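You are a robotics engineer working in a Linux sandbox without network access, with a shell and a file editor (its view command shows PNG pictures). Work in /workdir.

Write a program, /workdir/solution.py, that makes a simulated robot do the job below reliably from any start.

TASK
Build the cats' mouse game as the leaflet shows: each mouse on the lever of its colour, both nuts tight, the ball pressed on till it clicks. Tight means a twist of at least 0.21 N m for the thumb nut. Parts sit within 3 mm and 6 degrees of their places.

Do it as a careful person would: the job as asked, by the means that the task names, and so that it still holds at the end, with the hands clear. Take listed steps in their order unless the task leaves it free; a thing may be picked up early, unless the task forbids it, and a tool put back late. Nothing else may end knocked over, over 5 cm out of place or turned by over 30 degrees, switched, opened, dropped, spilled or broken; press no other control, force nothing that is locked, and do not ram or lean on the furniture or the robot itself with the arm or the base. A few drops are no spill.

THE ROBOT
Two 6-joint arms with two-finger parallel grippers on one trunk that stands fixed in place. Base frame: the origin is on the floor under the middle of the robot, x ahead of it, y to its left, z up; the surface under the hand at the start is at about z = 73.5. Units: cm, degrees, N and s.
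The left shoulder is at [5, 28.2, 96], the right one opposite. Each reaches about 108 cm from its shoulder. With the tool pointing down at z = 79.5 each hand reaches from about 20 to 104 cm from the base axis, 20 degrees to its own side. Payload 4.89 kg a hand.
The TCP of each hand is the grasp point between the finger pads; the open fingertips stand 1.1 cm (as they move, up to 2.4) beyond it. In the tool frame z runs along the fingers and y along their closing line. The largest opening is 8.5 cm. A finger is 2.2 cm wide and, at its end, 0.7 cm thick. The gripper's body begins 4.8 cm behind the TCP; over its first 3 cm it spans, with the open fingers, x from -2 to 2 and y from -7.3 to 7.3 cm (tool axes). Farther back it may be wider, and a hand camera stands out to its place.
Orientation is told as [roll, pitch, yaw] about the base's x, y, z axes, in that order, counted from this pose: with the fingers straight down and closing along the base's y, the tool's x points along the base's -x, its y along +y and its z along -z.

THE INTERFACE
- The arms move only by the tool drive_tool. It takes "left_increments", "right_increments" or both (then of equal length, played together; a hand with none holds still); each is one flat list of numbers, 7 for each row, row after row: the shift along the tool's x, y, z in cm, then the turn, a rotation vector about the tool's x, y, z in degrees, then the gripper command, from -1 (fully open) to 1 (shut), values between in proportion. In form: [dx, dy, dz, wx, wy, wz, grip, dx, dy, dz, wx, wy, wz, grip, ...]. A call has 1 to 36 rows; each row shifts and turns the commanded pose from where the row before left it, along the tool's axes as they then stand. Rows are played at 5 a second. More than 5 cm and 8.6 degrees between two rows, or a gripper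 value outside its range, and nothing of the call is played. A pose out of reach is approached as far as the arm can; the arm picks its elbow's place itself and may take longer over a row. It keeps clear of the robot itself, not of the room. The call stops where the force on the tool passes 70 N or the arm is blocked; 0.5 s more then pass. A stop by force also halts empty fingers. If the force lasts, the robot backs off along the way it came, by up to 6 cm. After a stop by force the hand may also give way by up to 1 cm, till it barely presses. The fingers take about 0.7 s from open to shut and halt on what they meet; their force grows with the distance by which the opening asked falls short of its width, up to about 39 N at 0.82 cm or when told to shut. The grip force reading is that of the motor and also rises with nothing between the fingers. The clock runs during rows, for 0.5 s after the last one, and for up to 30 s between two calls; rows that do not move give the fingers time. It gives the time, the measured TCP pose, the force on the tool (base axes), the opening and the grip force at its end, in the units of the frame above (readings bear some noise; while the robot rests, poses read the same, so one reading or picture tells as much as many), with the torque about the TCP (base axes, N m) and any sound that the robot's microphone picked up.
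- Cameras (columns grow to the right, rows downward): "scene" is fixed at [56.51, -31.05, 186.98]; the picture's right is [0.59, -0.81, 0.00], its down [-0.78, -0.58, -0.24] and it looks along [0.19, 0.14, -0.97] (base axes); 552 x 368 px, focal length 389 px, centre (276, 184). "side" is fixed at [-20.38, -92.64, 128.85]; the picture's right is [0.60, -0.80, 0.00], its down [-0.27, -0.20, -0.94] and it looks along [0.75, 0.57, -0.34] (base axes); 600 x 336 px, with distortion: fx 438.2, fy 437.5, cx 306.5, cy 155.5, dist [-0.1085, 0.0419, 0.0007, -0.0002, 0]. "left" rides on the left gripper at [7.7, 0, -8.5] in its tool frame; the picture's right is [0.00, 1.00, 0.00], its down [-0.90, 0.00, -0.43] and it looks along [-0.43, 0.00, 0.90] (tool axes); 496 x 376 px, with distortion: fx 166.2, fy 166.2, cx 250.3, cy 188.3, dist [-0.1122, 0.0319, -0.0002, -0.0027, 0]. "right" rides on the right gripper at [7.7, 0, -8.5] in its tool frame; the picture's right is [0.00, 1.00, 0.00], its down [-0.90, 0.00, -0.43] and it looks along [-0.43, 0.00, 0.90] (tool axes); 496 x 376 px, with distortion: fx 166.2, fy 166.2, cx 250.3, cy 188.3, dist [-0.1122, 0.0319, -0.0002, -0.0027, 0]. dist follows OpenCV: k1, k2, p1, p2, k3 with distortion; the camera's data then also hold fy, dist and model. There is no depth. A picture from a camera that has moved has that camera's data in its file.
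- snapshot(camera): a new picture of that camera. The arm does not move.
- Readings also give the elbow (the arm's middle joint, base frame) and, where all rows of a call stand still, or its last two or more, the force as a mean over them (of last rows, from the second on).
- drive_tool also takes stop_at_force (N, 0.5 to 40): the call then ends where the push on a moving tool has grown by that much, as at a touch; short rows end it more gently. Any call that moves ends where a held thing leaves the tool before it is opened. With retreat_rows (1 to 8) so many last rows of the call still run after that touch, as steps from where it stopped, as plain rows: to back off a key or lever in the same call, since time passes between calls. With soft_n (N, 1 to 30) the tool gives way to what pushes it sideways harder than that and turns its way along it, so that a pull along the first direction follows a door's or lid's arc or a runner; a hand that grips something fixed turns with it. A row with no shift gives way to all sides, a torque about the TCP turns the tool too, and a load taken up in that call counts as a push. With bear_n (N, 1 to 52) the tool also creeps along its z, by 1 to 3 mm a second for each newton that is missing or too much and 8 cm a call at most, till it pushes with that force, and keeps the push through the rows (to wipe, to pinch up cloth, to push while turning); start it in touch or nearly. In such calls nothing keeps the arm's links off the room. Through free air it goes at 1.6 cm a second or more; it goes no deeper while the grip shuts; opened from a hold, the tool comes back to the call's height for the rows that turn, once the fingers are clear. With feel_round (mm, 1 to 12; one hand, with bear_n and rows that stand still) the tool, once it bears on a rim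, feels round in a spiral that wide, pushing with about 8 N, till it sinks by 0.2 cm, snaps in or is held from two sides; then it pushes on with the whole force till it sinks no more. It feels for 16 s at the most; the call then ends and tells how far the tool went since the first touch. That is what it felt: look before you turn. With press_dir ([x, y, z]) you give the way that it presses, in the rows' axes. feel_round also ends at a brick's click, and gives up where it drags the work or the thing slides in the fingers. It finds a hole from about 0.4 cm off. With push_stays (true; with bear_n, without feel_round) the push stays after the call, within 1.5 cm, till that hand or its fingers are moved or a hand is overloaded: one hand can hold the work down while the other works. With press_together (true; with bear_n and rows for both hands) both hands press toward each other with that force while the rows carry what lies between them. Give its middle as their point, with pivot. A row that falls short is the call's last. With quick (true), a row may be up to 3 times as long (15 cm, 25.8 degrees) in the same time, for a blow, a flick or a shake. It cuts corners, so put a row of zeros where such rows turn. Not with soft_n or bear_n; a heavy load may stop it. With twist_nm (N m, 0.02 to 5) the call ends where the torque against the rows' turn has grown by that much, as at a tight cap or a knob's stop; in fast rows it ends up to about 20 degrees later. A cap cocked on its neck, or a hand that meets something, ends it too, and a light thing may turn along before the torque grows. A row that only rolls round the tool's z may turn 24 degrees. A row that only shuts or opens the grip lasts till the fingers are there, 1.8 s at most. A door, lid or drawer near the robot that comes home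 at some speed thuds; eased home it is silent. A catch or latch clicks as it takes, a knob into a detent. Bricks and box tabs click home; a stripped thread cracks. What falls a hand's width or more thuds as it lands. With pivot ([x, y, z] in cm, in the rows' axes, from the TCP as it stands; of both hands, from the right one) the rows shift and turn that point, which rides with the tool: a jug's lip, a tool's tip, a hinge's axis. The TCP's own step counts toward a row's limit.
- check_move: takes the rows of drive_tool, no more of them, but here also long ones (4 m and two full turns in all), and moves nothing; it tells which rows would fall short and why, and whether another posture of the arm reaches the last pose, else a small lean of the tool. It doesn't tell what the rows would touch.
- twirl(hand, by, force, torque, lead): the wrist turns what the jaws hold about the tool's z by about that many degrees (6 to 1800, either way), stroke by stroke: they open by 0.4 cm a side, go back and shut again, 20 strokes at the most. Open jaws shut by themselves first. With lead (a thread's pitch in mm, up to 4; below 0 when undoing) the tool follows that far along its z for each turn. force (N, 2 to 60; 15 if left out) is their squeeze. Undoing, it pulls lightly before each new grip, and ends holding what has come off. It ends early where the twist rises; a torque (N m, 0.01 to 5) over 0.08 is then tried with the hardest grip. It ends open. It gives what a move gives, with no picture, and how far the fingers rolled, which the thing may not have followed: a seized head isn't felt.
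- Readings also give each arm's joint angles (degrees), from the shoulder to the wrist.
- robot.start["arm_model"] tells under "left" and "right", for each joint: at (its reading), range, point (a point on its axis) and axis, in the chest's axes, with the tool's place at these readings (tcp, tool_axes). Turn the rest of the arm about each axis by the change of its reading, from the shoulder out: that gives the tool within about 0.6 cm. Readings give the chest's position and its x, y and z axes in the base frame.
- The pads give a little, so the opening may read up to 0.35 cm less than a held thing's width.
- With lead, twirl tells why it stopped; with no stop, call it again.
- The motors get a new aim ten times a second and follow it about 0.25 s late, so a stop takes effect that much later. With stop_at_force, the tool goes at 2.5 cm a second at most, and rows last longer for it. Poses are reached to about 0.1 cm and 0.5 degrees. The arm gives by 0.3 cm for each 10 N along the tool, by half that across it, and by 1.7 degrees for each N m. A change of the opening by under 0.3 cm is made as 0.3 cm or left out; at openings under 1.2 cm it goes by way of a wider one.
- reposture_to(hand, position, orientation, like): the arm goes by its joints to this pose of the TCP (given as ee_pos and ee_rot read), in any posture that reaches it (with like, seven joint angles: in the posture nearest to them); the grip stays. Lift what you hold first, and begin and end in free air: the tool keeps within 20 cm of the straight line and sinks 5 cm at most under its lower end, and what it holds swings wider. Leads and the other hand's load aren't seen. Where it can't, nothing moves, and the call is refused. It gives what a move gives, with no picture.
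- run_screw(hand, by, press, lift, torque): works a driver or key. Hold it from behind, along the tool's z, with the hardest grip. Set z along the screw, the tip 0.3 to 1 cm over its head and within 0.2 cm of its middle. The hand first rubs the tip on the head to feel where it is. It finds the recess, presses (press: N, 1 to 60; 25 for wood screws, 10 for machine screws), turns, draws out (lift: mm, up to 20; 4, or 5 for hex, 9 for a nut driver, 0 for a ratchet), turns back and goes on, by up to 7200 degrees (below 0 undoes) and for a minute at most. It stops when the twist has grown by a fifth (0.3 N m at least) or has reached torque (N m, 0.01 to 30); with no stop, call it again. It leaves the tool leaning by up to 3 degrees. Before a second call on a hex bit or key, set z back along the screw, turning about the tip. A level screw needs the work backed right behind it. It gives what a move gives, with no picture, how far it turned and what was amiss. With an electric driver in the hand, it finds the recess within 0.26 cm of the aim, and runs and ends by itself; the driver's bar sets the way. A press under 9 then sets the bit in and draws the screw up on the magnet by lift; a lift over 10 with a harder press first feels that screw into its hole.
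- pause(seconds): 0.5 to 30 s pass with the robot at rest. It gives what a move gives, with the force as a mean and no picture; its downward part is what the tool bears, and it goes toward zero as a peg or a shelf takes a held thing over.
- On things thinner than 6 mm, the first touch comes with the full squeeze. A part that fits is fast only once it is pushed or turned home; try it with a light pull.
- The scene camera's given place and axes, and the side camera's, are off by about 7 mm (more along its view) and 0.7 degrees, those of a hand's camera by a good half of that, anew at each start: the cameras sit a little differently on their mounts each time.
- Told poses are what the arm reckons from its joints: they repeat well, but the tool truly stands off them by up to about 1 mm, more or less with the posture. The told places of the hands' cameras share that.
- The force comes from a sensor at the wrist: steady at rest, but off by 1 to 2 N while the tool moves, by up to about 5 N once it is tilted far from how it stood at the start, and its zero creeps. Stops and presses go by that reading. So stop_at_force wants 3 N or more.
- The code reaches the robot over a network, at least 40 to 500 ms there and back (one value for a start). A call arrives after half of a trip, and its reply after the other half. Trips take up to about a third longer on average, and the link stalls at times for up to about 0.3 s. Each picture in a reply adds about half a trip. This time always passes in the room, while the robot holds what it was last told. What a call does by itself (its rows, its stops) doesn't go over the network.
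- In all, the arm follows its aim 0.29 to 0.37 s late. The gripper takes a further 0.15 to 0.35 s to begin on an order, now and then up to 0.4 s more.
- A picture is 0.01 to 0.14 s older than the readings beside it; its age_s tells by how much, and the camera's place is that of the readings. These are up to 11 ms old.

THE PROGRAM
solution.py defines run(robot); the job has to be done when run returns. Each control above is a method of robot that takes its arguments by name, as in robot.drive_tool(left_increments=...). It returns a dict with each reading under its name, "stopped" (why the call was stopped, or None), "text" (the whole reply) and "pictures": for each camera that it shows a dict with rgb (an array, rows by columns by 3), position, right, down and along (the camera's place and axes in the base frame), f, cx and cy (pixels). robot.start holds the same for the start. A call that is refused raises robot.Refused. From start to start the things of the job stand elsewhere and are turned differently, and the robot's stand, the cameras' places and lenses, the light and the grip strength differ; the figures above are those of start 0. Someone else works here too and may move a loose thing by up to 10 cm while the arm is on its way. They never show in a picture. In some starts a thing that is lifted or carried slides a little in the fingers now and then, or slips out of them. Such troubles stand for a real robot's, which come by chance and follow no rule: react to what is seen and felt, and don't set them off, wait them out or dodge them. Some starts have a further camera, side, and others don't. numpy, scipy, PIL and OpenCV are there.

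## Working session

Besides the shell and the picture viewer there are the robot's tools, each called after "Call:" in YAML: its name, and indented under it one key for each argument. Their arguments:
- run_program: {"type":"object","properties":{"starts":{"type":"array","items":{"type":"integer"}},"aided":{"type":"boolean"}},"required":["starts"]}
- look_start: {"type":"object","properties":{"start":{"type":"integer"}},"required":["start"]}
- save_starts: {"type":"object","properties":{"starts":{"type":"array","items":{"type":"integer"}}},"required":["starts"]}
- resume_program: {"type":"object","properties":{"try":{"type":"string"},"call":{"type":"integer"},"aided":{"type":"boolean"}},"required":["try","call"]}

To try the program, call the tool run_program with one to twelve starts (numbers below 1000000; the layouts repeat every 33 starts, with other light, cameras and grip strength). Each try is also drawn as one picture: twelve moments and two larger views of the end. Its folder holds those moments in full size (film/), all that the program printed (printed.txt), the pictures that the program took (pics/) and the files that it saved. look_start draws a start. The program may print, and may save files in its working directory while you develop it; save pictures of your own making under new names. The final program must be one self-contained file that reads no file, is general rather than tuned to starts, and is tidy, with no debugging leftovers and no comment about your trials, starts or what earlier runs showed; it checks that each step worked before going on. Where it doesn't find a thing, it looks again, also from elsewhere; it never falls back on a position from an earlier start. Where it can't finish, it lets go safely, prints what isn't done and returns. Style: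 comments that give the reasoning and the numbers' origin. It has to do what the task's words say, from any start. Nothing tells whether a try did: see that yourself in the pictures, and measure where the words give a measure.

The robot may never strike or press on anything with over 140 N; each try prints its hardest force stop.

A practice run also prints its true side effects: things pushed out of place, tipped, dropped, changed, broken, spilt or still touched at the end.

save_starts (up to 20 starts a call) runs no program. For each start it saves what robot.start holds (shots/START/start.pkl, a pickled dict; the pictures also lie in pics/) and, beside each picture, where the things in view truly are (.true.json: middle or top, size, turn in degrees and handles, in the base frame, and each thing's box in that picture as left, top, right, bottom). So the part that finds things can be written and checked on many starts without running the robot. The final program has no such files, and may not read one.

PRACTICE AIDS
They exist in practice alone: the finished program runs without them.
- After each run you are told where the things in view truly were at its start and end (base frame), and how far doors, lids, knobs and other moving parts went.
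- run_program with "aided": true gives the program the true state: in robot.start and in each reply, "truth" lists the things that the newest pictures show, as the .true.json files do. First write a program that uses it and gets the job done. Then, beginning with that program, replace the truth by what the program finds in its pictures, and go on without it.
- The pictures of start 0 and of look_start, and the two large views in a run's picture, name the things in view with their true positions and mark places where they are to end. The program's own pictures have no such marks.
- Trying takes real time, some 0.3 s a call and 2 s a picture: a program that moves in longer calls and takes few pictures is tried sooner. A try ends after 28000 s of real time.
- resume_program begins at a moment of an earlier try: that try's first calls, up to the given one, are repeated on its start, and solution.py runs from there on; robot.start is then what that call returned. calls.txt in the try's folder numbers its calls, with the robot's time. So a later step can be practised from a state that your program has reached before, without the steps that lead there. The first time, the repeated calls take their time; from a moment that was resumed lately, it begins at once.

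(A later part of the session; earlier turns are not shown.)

Call:
run_program:
  starts: [94,95,96,97,98,70,88,91]
  aided: true

```text
start 94: the program ran to its end; ended at 1931 s after 724 calls; force stops 0; side effects: none; picture: runs/040_start94/film.png
truly, at the start (base frame, cm): beech base middle [88.7, 2.0, 83.8], turned -90.0 degrees; red lever middle [91.0, 33.8, 75.7], turned -90.0 degrees; red mouse middle [62.6, -35.0, 75.7], turned -99.0 degrees; yellow lever middle [91.0, 26.3, 75.7], turned -90.0 degrees; yellow mouse middle [90.6, 54.8, 75.7], turned -168.0 degrees; green lever middle [91.0, -22.3, 75.7], turned -90.0 degrees; green mouse middle [78.2, -28.3, 76.6], turned -90.0 degrees; blue lever middle [91.0, -29.8, 75.7], turned -90.0 degrees; blue mouse middle [78.2, 26.3, 76.6], turned -90.0 degrees; keeper bar middle [88.0, 41.5, 75.0], turned 0.0 degrees; back wall middle [85.9, -38.9, 77.1], turned 3.0 degrees; side block middle [68.9, 19.8, 77.1], turned 0.0 degrees; side block middle [63.0, 25.2, 76.2], turned 29.0 degrees; cheese lid middle [72.1, 1.4, 75.0], turned -90.0 degrees; beige sisal drum middle [79.9, 48.8, 76.0], turned 166.0 degrees; teal sisal drum middle [67.2, -17.9, 76.4], turned -77.0 degrees
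truly, at the end (base frame, cm): beech base middle [78.2, -0.4, 83.8], turned -86.0 degrees; red lever middle [75.7, 11.3, 78.6], turned -86.0 degrees; red mouse middle [81.9, 11.7, 80.7], turned -82.0 degrees; yellow lever middle [76.0, 6.4, 78.6], turned -86.0 degrees; yellow mouse middle [82.3, 6.9, 80.7], turned -85.0 degrees; green lever middle [76.4, 1.5, 78.6], turned -85.0 degrees; green mouse middle [82.5, 2.0, 80.7], turned -83.0 degrees; blue lever middle [76.8, -3.5, 78.6], turned -86.0 degrees; blue mouse middle [83.0, -3.1, 80.7], turned -82.0 degrees; keeper bar middle [74.9, 3.9, 79.7], turned -86.0 degrees; back wall middle [86.5, 4.7, 78.6], turned 94.0 degrees; side block middle [83.3, -6.9, 78.6], turned -86.0 degrees; side block middle [81.5, 15.7, 78.6], turned -86.0 degrees; cheese lid middle [82.4, 4.5, 82.0], turned 94.0 degrees; beige sisal drum middle [77.2, -14.6, 85.9], turned 4.0 degrees; teal sisal drum middle [77.2, -14.5, 81.9], turned -82.0 degrees
Setback: the green lever is not in the fingers.
Setback: the fingers met something beside the yellow mouse.
Setback: the yellow mouse is not in the fingers.
Setback: the base is not where it was.
The game is built.

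start 95: the program ran to its end; ended at 1582 s after 634 calls; force stops 0; side effects: none; picture: runs/040_start95/film.png
truly, at the start (base frame, cm): beech base middle [93.7, -8.0, 83.8], turned -90.0 degrees; red lever middle [96.0, 23.8, 75.7], turned -90.0 degrees; red mouse middle [79.5, -25.6, 76.6], turned -146.0 degrees; yellow lever middle [96.0, 16.3, 75.7], turned -90.0 degrees; yellow mouse middle [77.3, 34.6, 76.6], turned -114.0 degrees; green lever middle [96.0, -32.3, 75.7], turned -90.0 degrees; green mouse middle [83.2, -38.3, 76.6], turned -90.0 degrees; blue lever middle [96.0, -39.8, 75.7], turned -90.0 degrees; blue mouse middle [78.0, 43.5, 75.7], turned -125.0 degrees; keeper bar middle [93.0, 31.5, 75.0], turned 0.0 degrees; back wall middle [93.0, -47.5, 77.1], turned 0.0 degrees; side block middle [68.5, 13.9, 76.2], turned -178.0 degrees; side block middle [67.9, -6.5, 76.2], turned -6.0 degrees; cheese lid middle [77.1, -8.6, 75.0], turned -90.0 degrees; beige sisal drum middle [91.3, 47.0, 75.5], turned 174.0 degrees; teal sisal drum middle [73.3, -35.3, 76.4], turned 106.0 degrees
truly, at the end (base frame, cm): beech base middle [77.9, -8.1, 83.7], turned -91.0 degrees; red lever middle [76.5, 3.9, 78.5], turned -91.0 degrees; red mouse middle [82.6, 3.7, 80.7], turned -90.0 degrees; yellow lever middle [76.4, -1.1, 78.5], turned -91.0 degrees; yellow mouse middle [82.6, -1.2, 80.7], turned -91.0 degrees; green lever middle [76.3, -6.1, 78.5], turned -91.0 degrees; green mouse middle [82.5, -6.2, 80.7], turned -90.0 degrees; blue lever middle [76.3, -11.1, 78.5], turned -91.0 degrees; blue mouse middle [82.5, -11.3, 80.7], turned -87.0 degrees; keeper bar middle [75.1, -3.5, 79.6], turned -91.0 degrees; back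 wall middle [86.7, -3.8, 78.7], turned 89.0 degrees; side block middle [82.8, 7.7, 78.6], turned -91.0 degrees; side block middle [82.5, -15.0, 78.6], turned 89.0 degrees; cheese lid middle [82.6, -3.6, 82.0], turned -91.0 degrees; beige sisal drum middle [75.7, -22.0, 85.8], turned 144.0 degrees; teal sisal drum middle [75.8, -22.1, 81.8], turned 105.0 degrees
The game is built.

start 96: the program ran to its end; ended at 2622 s after 1014 calls; force stops 0; side effects: mg ball on the floor; picture: runs/040_start96/film.png
truly, at the start (base frame, cm): beech base middle [93.7, -3.0, 83.8], turned -90.0 degrees; red lever middle [96.0, 28.8, 75.7], turned -90.0 degrees; red mouse middle [67.7, -11.3, 74.8], turned -93.0 degrees; yellow lever middle [96.0, 21.3, 75.7], turned -90.0 degrees; yellow mouse middle [90.8, 41.8, 76.6], turned 168.0 degrees; green lever middle [82.8, -27.7, 75.7], turned 85.0 degrees; green mouse middle [83.2, -33.3, 76.6], turned -90.0 degrees; blue lever middle [96.0, -34.8, 75.7], turned -90.0 degrees; blue mouse middle [69.3, 29.8, 75.7], turned 16.0 degrees; keeper bar middle [93.0, 36.5, 75.0], turned 0.0 degrees; back wall middle [93.0, -42.5, 77.1], turned 0.0 degrees; side block middle [67.9, 18.1, 76.2], turned 31.0 degrees; side block middle [70.0, 3.1, 76.2], turned 176.0 degrees; cheese lid middle [77.1, -3.6, 75.0], turned -90.0 degrees; beige sisal drum middle [73.6, 45.7, 75.5], turned -72.0 degrees; teal sisal drum middle [69.0, -20.4, 76.0], turned -66.0 degrees
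truly, at the end (base frame, cm): beech base middle [77.1, -2.9, 83.7], turned -91.0 degrees; red lever middle [75.6, 9.0, 78.5], turned -90.0 degrees; red mouse middle [81.7, 8.9, 80.7], turned -91.0 degrees; yellow lever middle [75.6, 4.0, 78.5], turned -91.0 degrees; yellow mouse middle [81.7, 3.9, 80.7], turned -90.0 degrees; green lever middle [75.5, -0.9, 78.5], turned -91.0 degrees; green mouse middle [81.6, -1.1, 80.7], turned -89.0 degrees; blue lever middle [75.5, -5.9, 78.5], turned -91.0 degrees; blue mouse middle [81.6, -6.0, 80.7], turned -89.0 degrees; keeper bar middle [74.1, 1.6, 79.5], turned -91.0 degrees; back wall middle [85.9, 1.5, 78.7], turned 89.0 degrees; side block middle [81.8, 12.9, 78.6], turned 90.0 degrees; side block middle [81.6, -9.8, 78.6], turned 90.0 degrees; cheese lid middle [81.7, 1.6, 81.9], turned -90.0 degrees; beige sisal drum middle [74.9, -16.9, 85.8], turned 138.0 degrees; teal sisal drum middle [74.9, -16.9, 81.8], turned -52.0 degrees
Setback: the ball did not click.
Setback: the pink ball was not found.
Setback: the pink ball was not found.
Setback: the pink ball was not found.
Setback: the pink ball was not found.
Setback: the pink ball was not found.
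Setback: the pink ball was not found.
Setback: the pink ball was not found.
Setback: the pink ball was not found.
Setback: the pink ball was not found.
Setback: the pink ball was not found.
Setback: the pink ball was not found.
Stopped, as there were too many setbacks. Not built in: pink ball

start 97: the program ran to its end; ended at 1735 s after 672 calls; force stops 0; side effects: none; picture: runs/040_start97/film.png
truly, at the start (base frame, cm): beech base middle [93.7, 2.0, 83.8], turned -90.0 degrees; red lever middle [96.0, 33.8, 75.7], turned -90.0 degrees; red mouse middle [68.3, -5.1, 75.7], turned -33.0 degrees; yellow lever middle [96.0, 26.3, 75.7], turned -90.0 degrees; yellow mouse middle [69.4, 24.9, 75.7], turned -82.0 degrees; green lever middle [96.0, -22.3, 75.7], turned -90.0 degrees; green mouse middle [81.2, -31.7, 76.6], turned 97.0 degrees; blue lever middle [96.0, -29.8, 75.7], turned -90.0 degrees; blue mouse middle [88.5, 46.5, 76.6], turned -2.0 degrees; keeper bar middle [93.0, 41.5, 75.0], turned 0.0 degrees; back wall middle [93.0, -37.5, 77.1], turned 0.0 degrees; side block middle [69.0, 11.2, 76.7], turned -106.0 degrees; side block middle [79.4, 19.8, 77.1], turned 0.0 degrees; cheese lid middle [77.1, 1.4, 75.0], turned -90.0 degrees; beige sisal drum middle [76.0, 28.0, 76.4], turned -90.0 degrees; teal sisal drum middle [73.3, -22.9, 76.4], turned -111.0 degrees
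truly, at the end (base frame, cm): beech base middle [79.8, 1.8, 83.8], turned -90.0 degrees; red lever middle [78.2, 13.8, 78.6], turned -91.0 degrees; red mouse middle [84.4, 13.7, 80.7], turned -89.0 degrees; yellow lever middle [78.2, 8.9, 78.6], turned -90.0 degrees; yellow mouse middle [84.3, 8.8, 80.7], turned -89.0 degrees; green lever middle [78.1, 3.7, 78.6], turned -90.0 degrees; green mouse middle [84.3, 3.6, 80.7], turned -79.0 degrees; blue lever middle [78.1, -1.1, 78.6], turned -91.0 degrees; blue mouse middle [84.3, -1.2, 80.7], turned -91.0 degrees; keeper bar middle [76.8, 6.3, 79.7], turned -90.0 degrees; back wall middle [88.4, 6.3, 78.6], turned 90.0 degrees; side block middle [84.2, -5.1, 78.6], turned 90.0 degrees; side block middle [84.4, 17.6, 78.6], turned -90.0 degrees; cheese lid middle [84.4, 6.4, 82.0], turned -90.0 degrees; beige sisal drum middle [77.8, -12.2, 77.9], turned -106.0 degrees; teal sisal drum middle [77.8, -12.1, 81.9], turned -111.0 degrees
The game is built.

start 98: the program ran to its end; ended at 1610 s after 577 calls; force stops 0; side effects: none; picture: runs/040_start98/film.png
truly, at the start (base frame, cm): beech base middle [88.7, -8.0, 83.8], turned -90.0 degrees; red lever middle [90.1, 40.6, 74.8], turned 96.0 degrees; red mouse middle [62.4, -43.5, 75.7], turned 61.0 degrees; yellow lever middle [91.0, 16.3, 75.7], turned -90.0 degrees; yellow mouse middle [71.6, 45.6, 75.7], turned 143.0 degrees; green lever middle [91.0, -32.3, 75.7], turned -90.0 degrees; green mouse middle [78.2, -38.3, 76.6], turned -90.0 degrees; blue lever middle [91.0, -39.8, 75.7], turned -90.0 degrees; blue mouse middle [77.0, 41.2, 75.7], turned 102.0 degrees; keeper bar middle [88.0, 31.5, 75.0], turned 0.0 degrees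; back wall middle [88.0, -47.5, 77.1], turned 0.0 degrees; side block middle [63.1, -12.0, 76.2], turned -32.0 degrees; side block middle [64.2, 14.0, 76.2], turned -2.0 degrees; cheese lid middle [72.1, -8.6, 75.0], turned -90.0 degrees; beige sisal drum middle [80.9, 25.0, 76.4], turned -179.0 degrees; teal sisal drum middle [63.4, -31.5, 75.5], turned 55.0 degrees
truly, at the end (base frame, cm): beech base middle [78.2, -8.1, 83.8], turned -90.0 degrees; red lever middle [76.6, 3.9, 78.6], turned -91.0 degrees; red mouse middle [82.8, 3.8, 80.7], turned -88.0 degrees; yellow lever middle [76.6, -1.2, 78.6], turned -92.0 degrees; yellow mouse middle [82.8, -1.4, 80.7], turned -89.0 degrees; green lever middle [76.6, -6.1, 78.6], turned -91.0 degrees; green mouse middle [82.8, -6.2, 80.7], turned -90.0 degrees; blue lever middle [76.5, -11.1, 78.6], turned -90.0 degrees; blue mouse middle [82.8, -11.1, 80.7], turned -91.0 degrees; keeper bar middle [75.2, -3.6, 79.7], turned -90.0 degrees; back wall middle [86.8, -3.7, 78.6], turned 90.0 degrees; side block middle [82.7, -15.0, 78.6], turned 90.0 degrees; side block middle [82.9, 7.7, 78.6], turned -91.0 degrees; cheese lid middle [82.8, -3.6, 82.0], turned -90.0 degrees; beige sisal drum middle [76.1, -22.0, 85.9], turned 150.0 degrees; teal sisal drum middle [76.0, -22.1, 81.9], turned 54.0 degrees
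The game is built.

start 70: the program ran to its end; ended at 1724 s after 625 calls; force stops 0; side effects: none; picture: runs/040_start70/film.png
truly, at the start (base frame, cm): beech base middle [88.7, 2.0, 83.8], turned -90.0 degrees; red lever middle [91.0, 33.8, 75.7], turned -90.0 degrees; red mouse middle [78.2, -22.3, 76.6], turned -90.0 degrees; yellow lever middle [91.0, 26.3, 75.7], turned -90.0 degrees; yellow mouse middle [81.0, 46.1, 76.6], turned -17.0 degrees; green lever middle [91.0, -22.3, 75.7], turned -90.0 degrees; green mouse middle [71.3, -40.3, 76.6], turned -119.0 degrees; blue lever middle [91.0, -29.8, 75.7], turned -90.0 degrees; blue mouse middle [75.5, 46.6, 76.6], turned 126.0 degrees; keeper bar middle [88.0, 41.5, 75.0], turned 0.0 degrees; back wall middle [90.0, -34.7, 77.1], turned -3.0 degrees; side block middle [61.4, -12.9, 74.7], turned -165.0 degrees; side block middle [74.4, 19.8, 77.1], turned 0.0 degrees; cheese lid middle [72.1, 1.4, 75.0], turned -90.0 degrees; beige sisal drum middle [65.1, 36.8, 76.1], turned -158.0 degrees; teal sisal drum middle [67.9, -24.6, 76.4], turned 94.0 degrees
truly, at the end (base frame, cm): beech base middle [79.7, 2.0, 83.8], turned -90.0 degrees; red lever middle [78.1, 14.0, 78.6], turned -90.0 degrees; red mouse middle [84.2, 13.9, 80.7], turned -89.0 degrees; yellow lever middle [78.1, 9.0, 78.6], turned -90.0 degrees; yellow mouse middle [84.3, 9.1, 80.7], turned -93.0 degrees; green lever middle [78.0, 4.0, 78.6], turned -91.0 degrees; green mouse middle [84.2, 3.9, 80.7], turned -90.0 degrees; blue lever middle [78.1, -1.0, 78.6], turned -90.0 degrees; blue mouse middle [84.3, -1.0, 80.7], turned -91.0 degrees; keeper bar middle [76.8, 6.5, 79.7], turned -90.0 degrees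; back wall middle [88.3, 6.5, 78.6], turned 90.0 degrees; side block middle [84.2, -4.9, 78.6], turned -90.0 degrees; side block middle [84.3, 17.7, 78.6], turned -90.0 degrees; cheese lid middle [84.2, 6.5, 82.0], turned -90.0 degrees; beige sisal drum middle [77.6, -12.1, 85.9], turned 109.0 degrees; teal sisal drum middle [77.7, -12.0, 81.9], turned 94.0 degrees
The game is built.

start 88: the program ran to its end; ended at 1760 s after 697 calls; force stops 0; side effects: none; picture: runs/040_start88/film.png
truly, at the start (base frame, cm): beech base middle [88.7, -18.0, 83.8], turned -90.0 degrees; red lever middle [91.0, 13.8, 75.7], turned -90.0 degrees; red mouse middle [62.9, -46.4, 74.8], turned 91.0 degrees; yellow lever middle [91.0, 6.3, 75.7], turned -90.0 degrees; yellow mouse middle [78.2, 12.3, 76.6], turned -90.0 degrees; green lever middle [91.0, -42.3, 75.7], turned -90.0 degrees; green mouse middle [78.2, -48.3, 76.6], turned -90.0 degrees; blue lever middle [91.0, -49.8, 75.7], turned -90.0 degrees; blue mouse middle [62.3, 20.8, 74.8], turned 93.0 degrees; keeper bar middle [84.3, 29.6, 74.8], turned 41.0 degrees; back wall middle [88.0, -57.5, 77.1], turned 0.0 degrees; side block middle [63.9, -1.5, 76.2], turned -172.0 degrees; side block middle [74.4, -0.2, 77.1], turned 0.0 degrees; cheese lid middle [72.1, -18.6, 75.0], turned -90.0 degrees; beige sisal drum middle [71.0, 8.0, 76.4], turned -90.0 degrees; teal sisal drum middle [64.6, -27.1, 76.0], turned 98.0 degrees
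truly, at the end (base frame, cm): beech base middle [81.7, -18.2, 83.8], turned -90.0 degrees; red lever middle [80.0, -6.2, 78.6], turned -90.0 degrees; red mouse middle [86.2, -6.2, 80.7], turned -89.0 degrees; yellow lever middle [80.0, -11.2, 78.6], turned -90.0 degrees; yellow mouse middle [86.2, -11.2, 80.7], turned -86.0 degrees; green lever middle [80.0, -16.1, 78.6], turned -90.0 degrees; green mouse middle [86.2, -16.2, 80.7], turned -88.0 degrees; blue lever middle [80.0, -21.1, 78.6], turned -89.0 degrees; blue mouse middle [86.2, -21.0, 80.7], turned -94.0 degrees; keeper bar middle [78.7, -13.7, 79.7], turned -90.0 degrees; back wall middle [90.3, -13.7, 78.6], turned 90.0 degrees; side block middle [86.2, -2.3, 78.6], turned -90.0 degrees; side block middle [86.3, -25.0, 78.6], turned 90.0 degrees; cheese lid middle [86.2, -13.6, 82.0], turned -90.0 degrees; beige sisal drum middle [79.8, -32.1, 85.9], turned -119.0 degrees; teal sisal drum middle [79.6, -32.2, 81.9], turned 83.0 degrees
Setback: the red lever is not where it was.
The game is built.

start 91: the program ran to its end; ended at 1281 s after 662 calls; force stops 0; side effects: mg mouse red on the floor; picture: runs/040_start91/film.png
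truly, at the start (base frame, cm): beech base middle [88.7, -3.0, 83.8], turned -90.0 degrees; red lever middle [91.0, 28.8, 75.7], turned -90.0 degrees; red mouse middle [63.5, -11.7, 75.7], turned 35.0 degrees; yellow lever middle [91.0, 21.3, 75.7], turned -90.0 degrees; yellow mouse middle [78.8, 46.1, 74.8], turned -9.0 degrees; green lever middle [91.0, -27.3, 75.7], turned -90.0 degrees; green mouse middle [72.7, -34.6, 76.6], turned 152.0 degrees; blue lever middle [91.0, -34.8, 75.7], turned -90.0 degrees; blue mouse middle [64.2, 41.2, 75.7], turned 90.0 degrees; keeper bar middle [88.0, 36.5, 75.0], turned 0.0 degrees; back wall middle [89.2, -44.7, 77.1], turned 19.0 degrees; side block middle [63.9, -2.6, 76.7], turned -74.0 degrees; side block middle [74.4, 14.8, 77.1], turned 0.0 degrees; cheese lid middle [72.1, -3.6, 75.0], turned -90.0 degrees; beige sisal drum middle [71.2, 30.5, 76.4], turned -105.0 degrees; teal sisal drum middle [65.1, -27.7, 76.1], turned 6.0 degrees
truly, at the end (base frame, cm): beech base middle [77.3, -3.2, 83.8], turned -90.0 degrees; red lever middle [75.7, 8.8, 78.6], turned -90.0 degrees; red mouse middle [68.9, -11.7, 1.3], turned 117.0 degrees; yellow lever middle [75.7, 3.9, 78.6], turned -90.0 degrees; yellow mouse middle [78.8, 46.1, 74.8], turned -9.0 degrees; green lever middle [75.7, -1.2, 78.6], turned -90.0 degrees; green mouse middle [72.7, -34.6, 76.6], turned 152.0 degrees; blue lever middle [75.6, -6.2, 78.6], turned -90.0 degrees; blue mouse middle [64.2, 41.2, 75.7], turned 90.0 degrees; keeper bar middle [74.4, 1.3, 79.7], turned -90.0 degrees; back wall middle [89.2, -44.7, 77.1], turned 19.0 degrees; side block middle [75.7, -56.9, 76.2], turned -90.0 degrees; side block middle [69.8, 53.1, 76.2],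 turned -15.0 degrees; cheese lid middle [64.4, -11.6, 74.6], turned -90.0 degrees; beige sisal drum middle [71.2, 30.5, 76.4], turned -105.0 degrees; teal sisal drum middle [65.0, -27.7, 76.1], turned 6.0 degrees
Setback: the brown keeper was not gripped as planned.
Setback: the red mouse was not found.
Setback: the red mouse was not found.
Setback: the red mouse was not found.
Setback: the red mouse was not found.
Setback: the red mouse was not found.
Setback: the red mouse was not found.
Setback: the red mouse was not found.
Setback: the red mouse was not found.
Setback: the red mouse was not found.
Setback: the red mouse was not found.
Setback: the red mouse was not found.
Setback: the red mouse was not found.
Stopped, as there were too many setbacks. Not built in: red mouse, yellow mouse, green mouse, blue mouse, white block, white block, white wall, cheese lid, brass nut, brass nut, beige drum, teal drum, beige drum, teal drum, pink ball
```

```bash
cd /workdir; ls; ls runs | tail -20; wc -c src/*
```

```text
__pycache__
all6.sh
b1.py
b2.py
b3.py
b4.py
b5.py
b6.py
b7.py
b8.py
ba.py
build.sh
core.py
data.py
dims.py
ed.py
exp
exp.sh
geo.py
h1.py
kin.py
leaf.py
lg.py
lu.py
m1.py
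m2.py
m3.py
m4.py
mini.py
o1.py
o2.py
ortho.py
p1.py
p2.py
pics
rt.py
runs
s1.py
s10.py
s11.py
s12.py
s13.py
s2.py
s3.py
s4.py
s5.py
s6.py
s7.py
s8.py
s9.py
sheet.py
shots
solution.py
src
start0
things.py
tmp
up.py
036_start83
036_start85
037_start78
038_start67
038_start75
038_start86
038_start87
038_start89
038_start90
038_start92
038_start93
039_start67
040_start70
040_start88
040_start91
040_start94
040_start95
040_start96
040_start97
040_start98
  7312 src/10_geometry.py
 10997 src/20_parts.py
 13483 src/30_vision.py
  8728 src/40_find.py
 16438 src/45_scene.py
  5526 src/50_arm.py
 18404 src/60_plan.py
  1046 src/65_steps.py
 21474 src/70_hands.py
 19793 src/80_build.py
  4644 src/99_debug.py
127845 total
```

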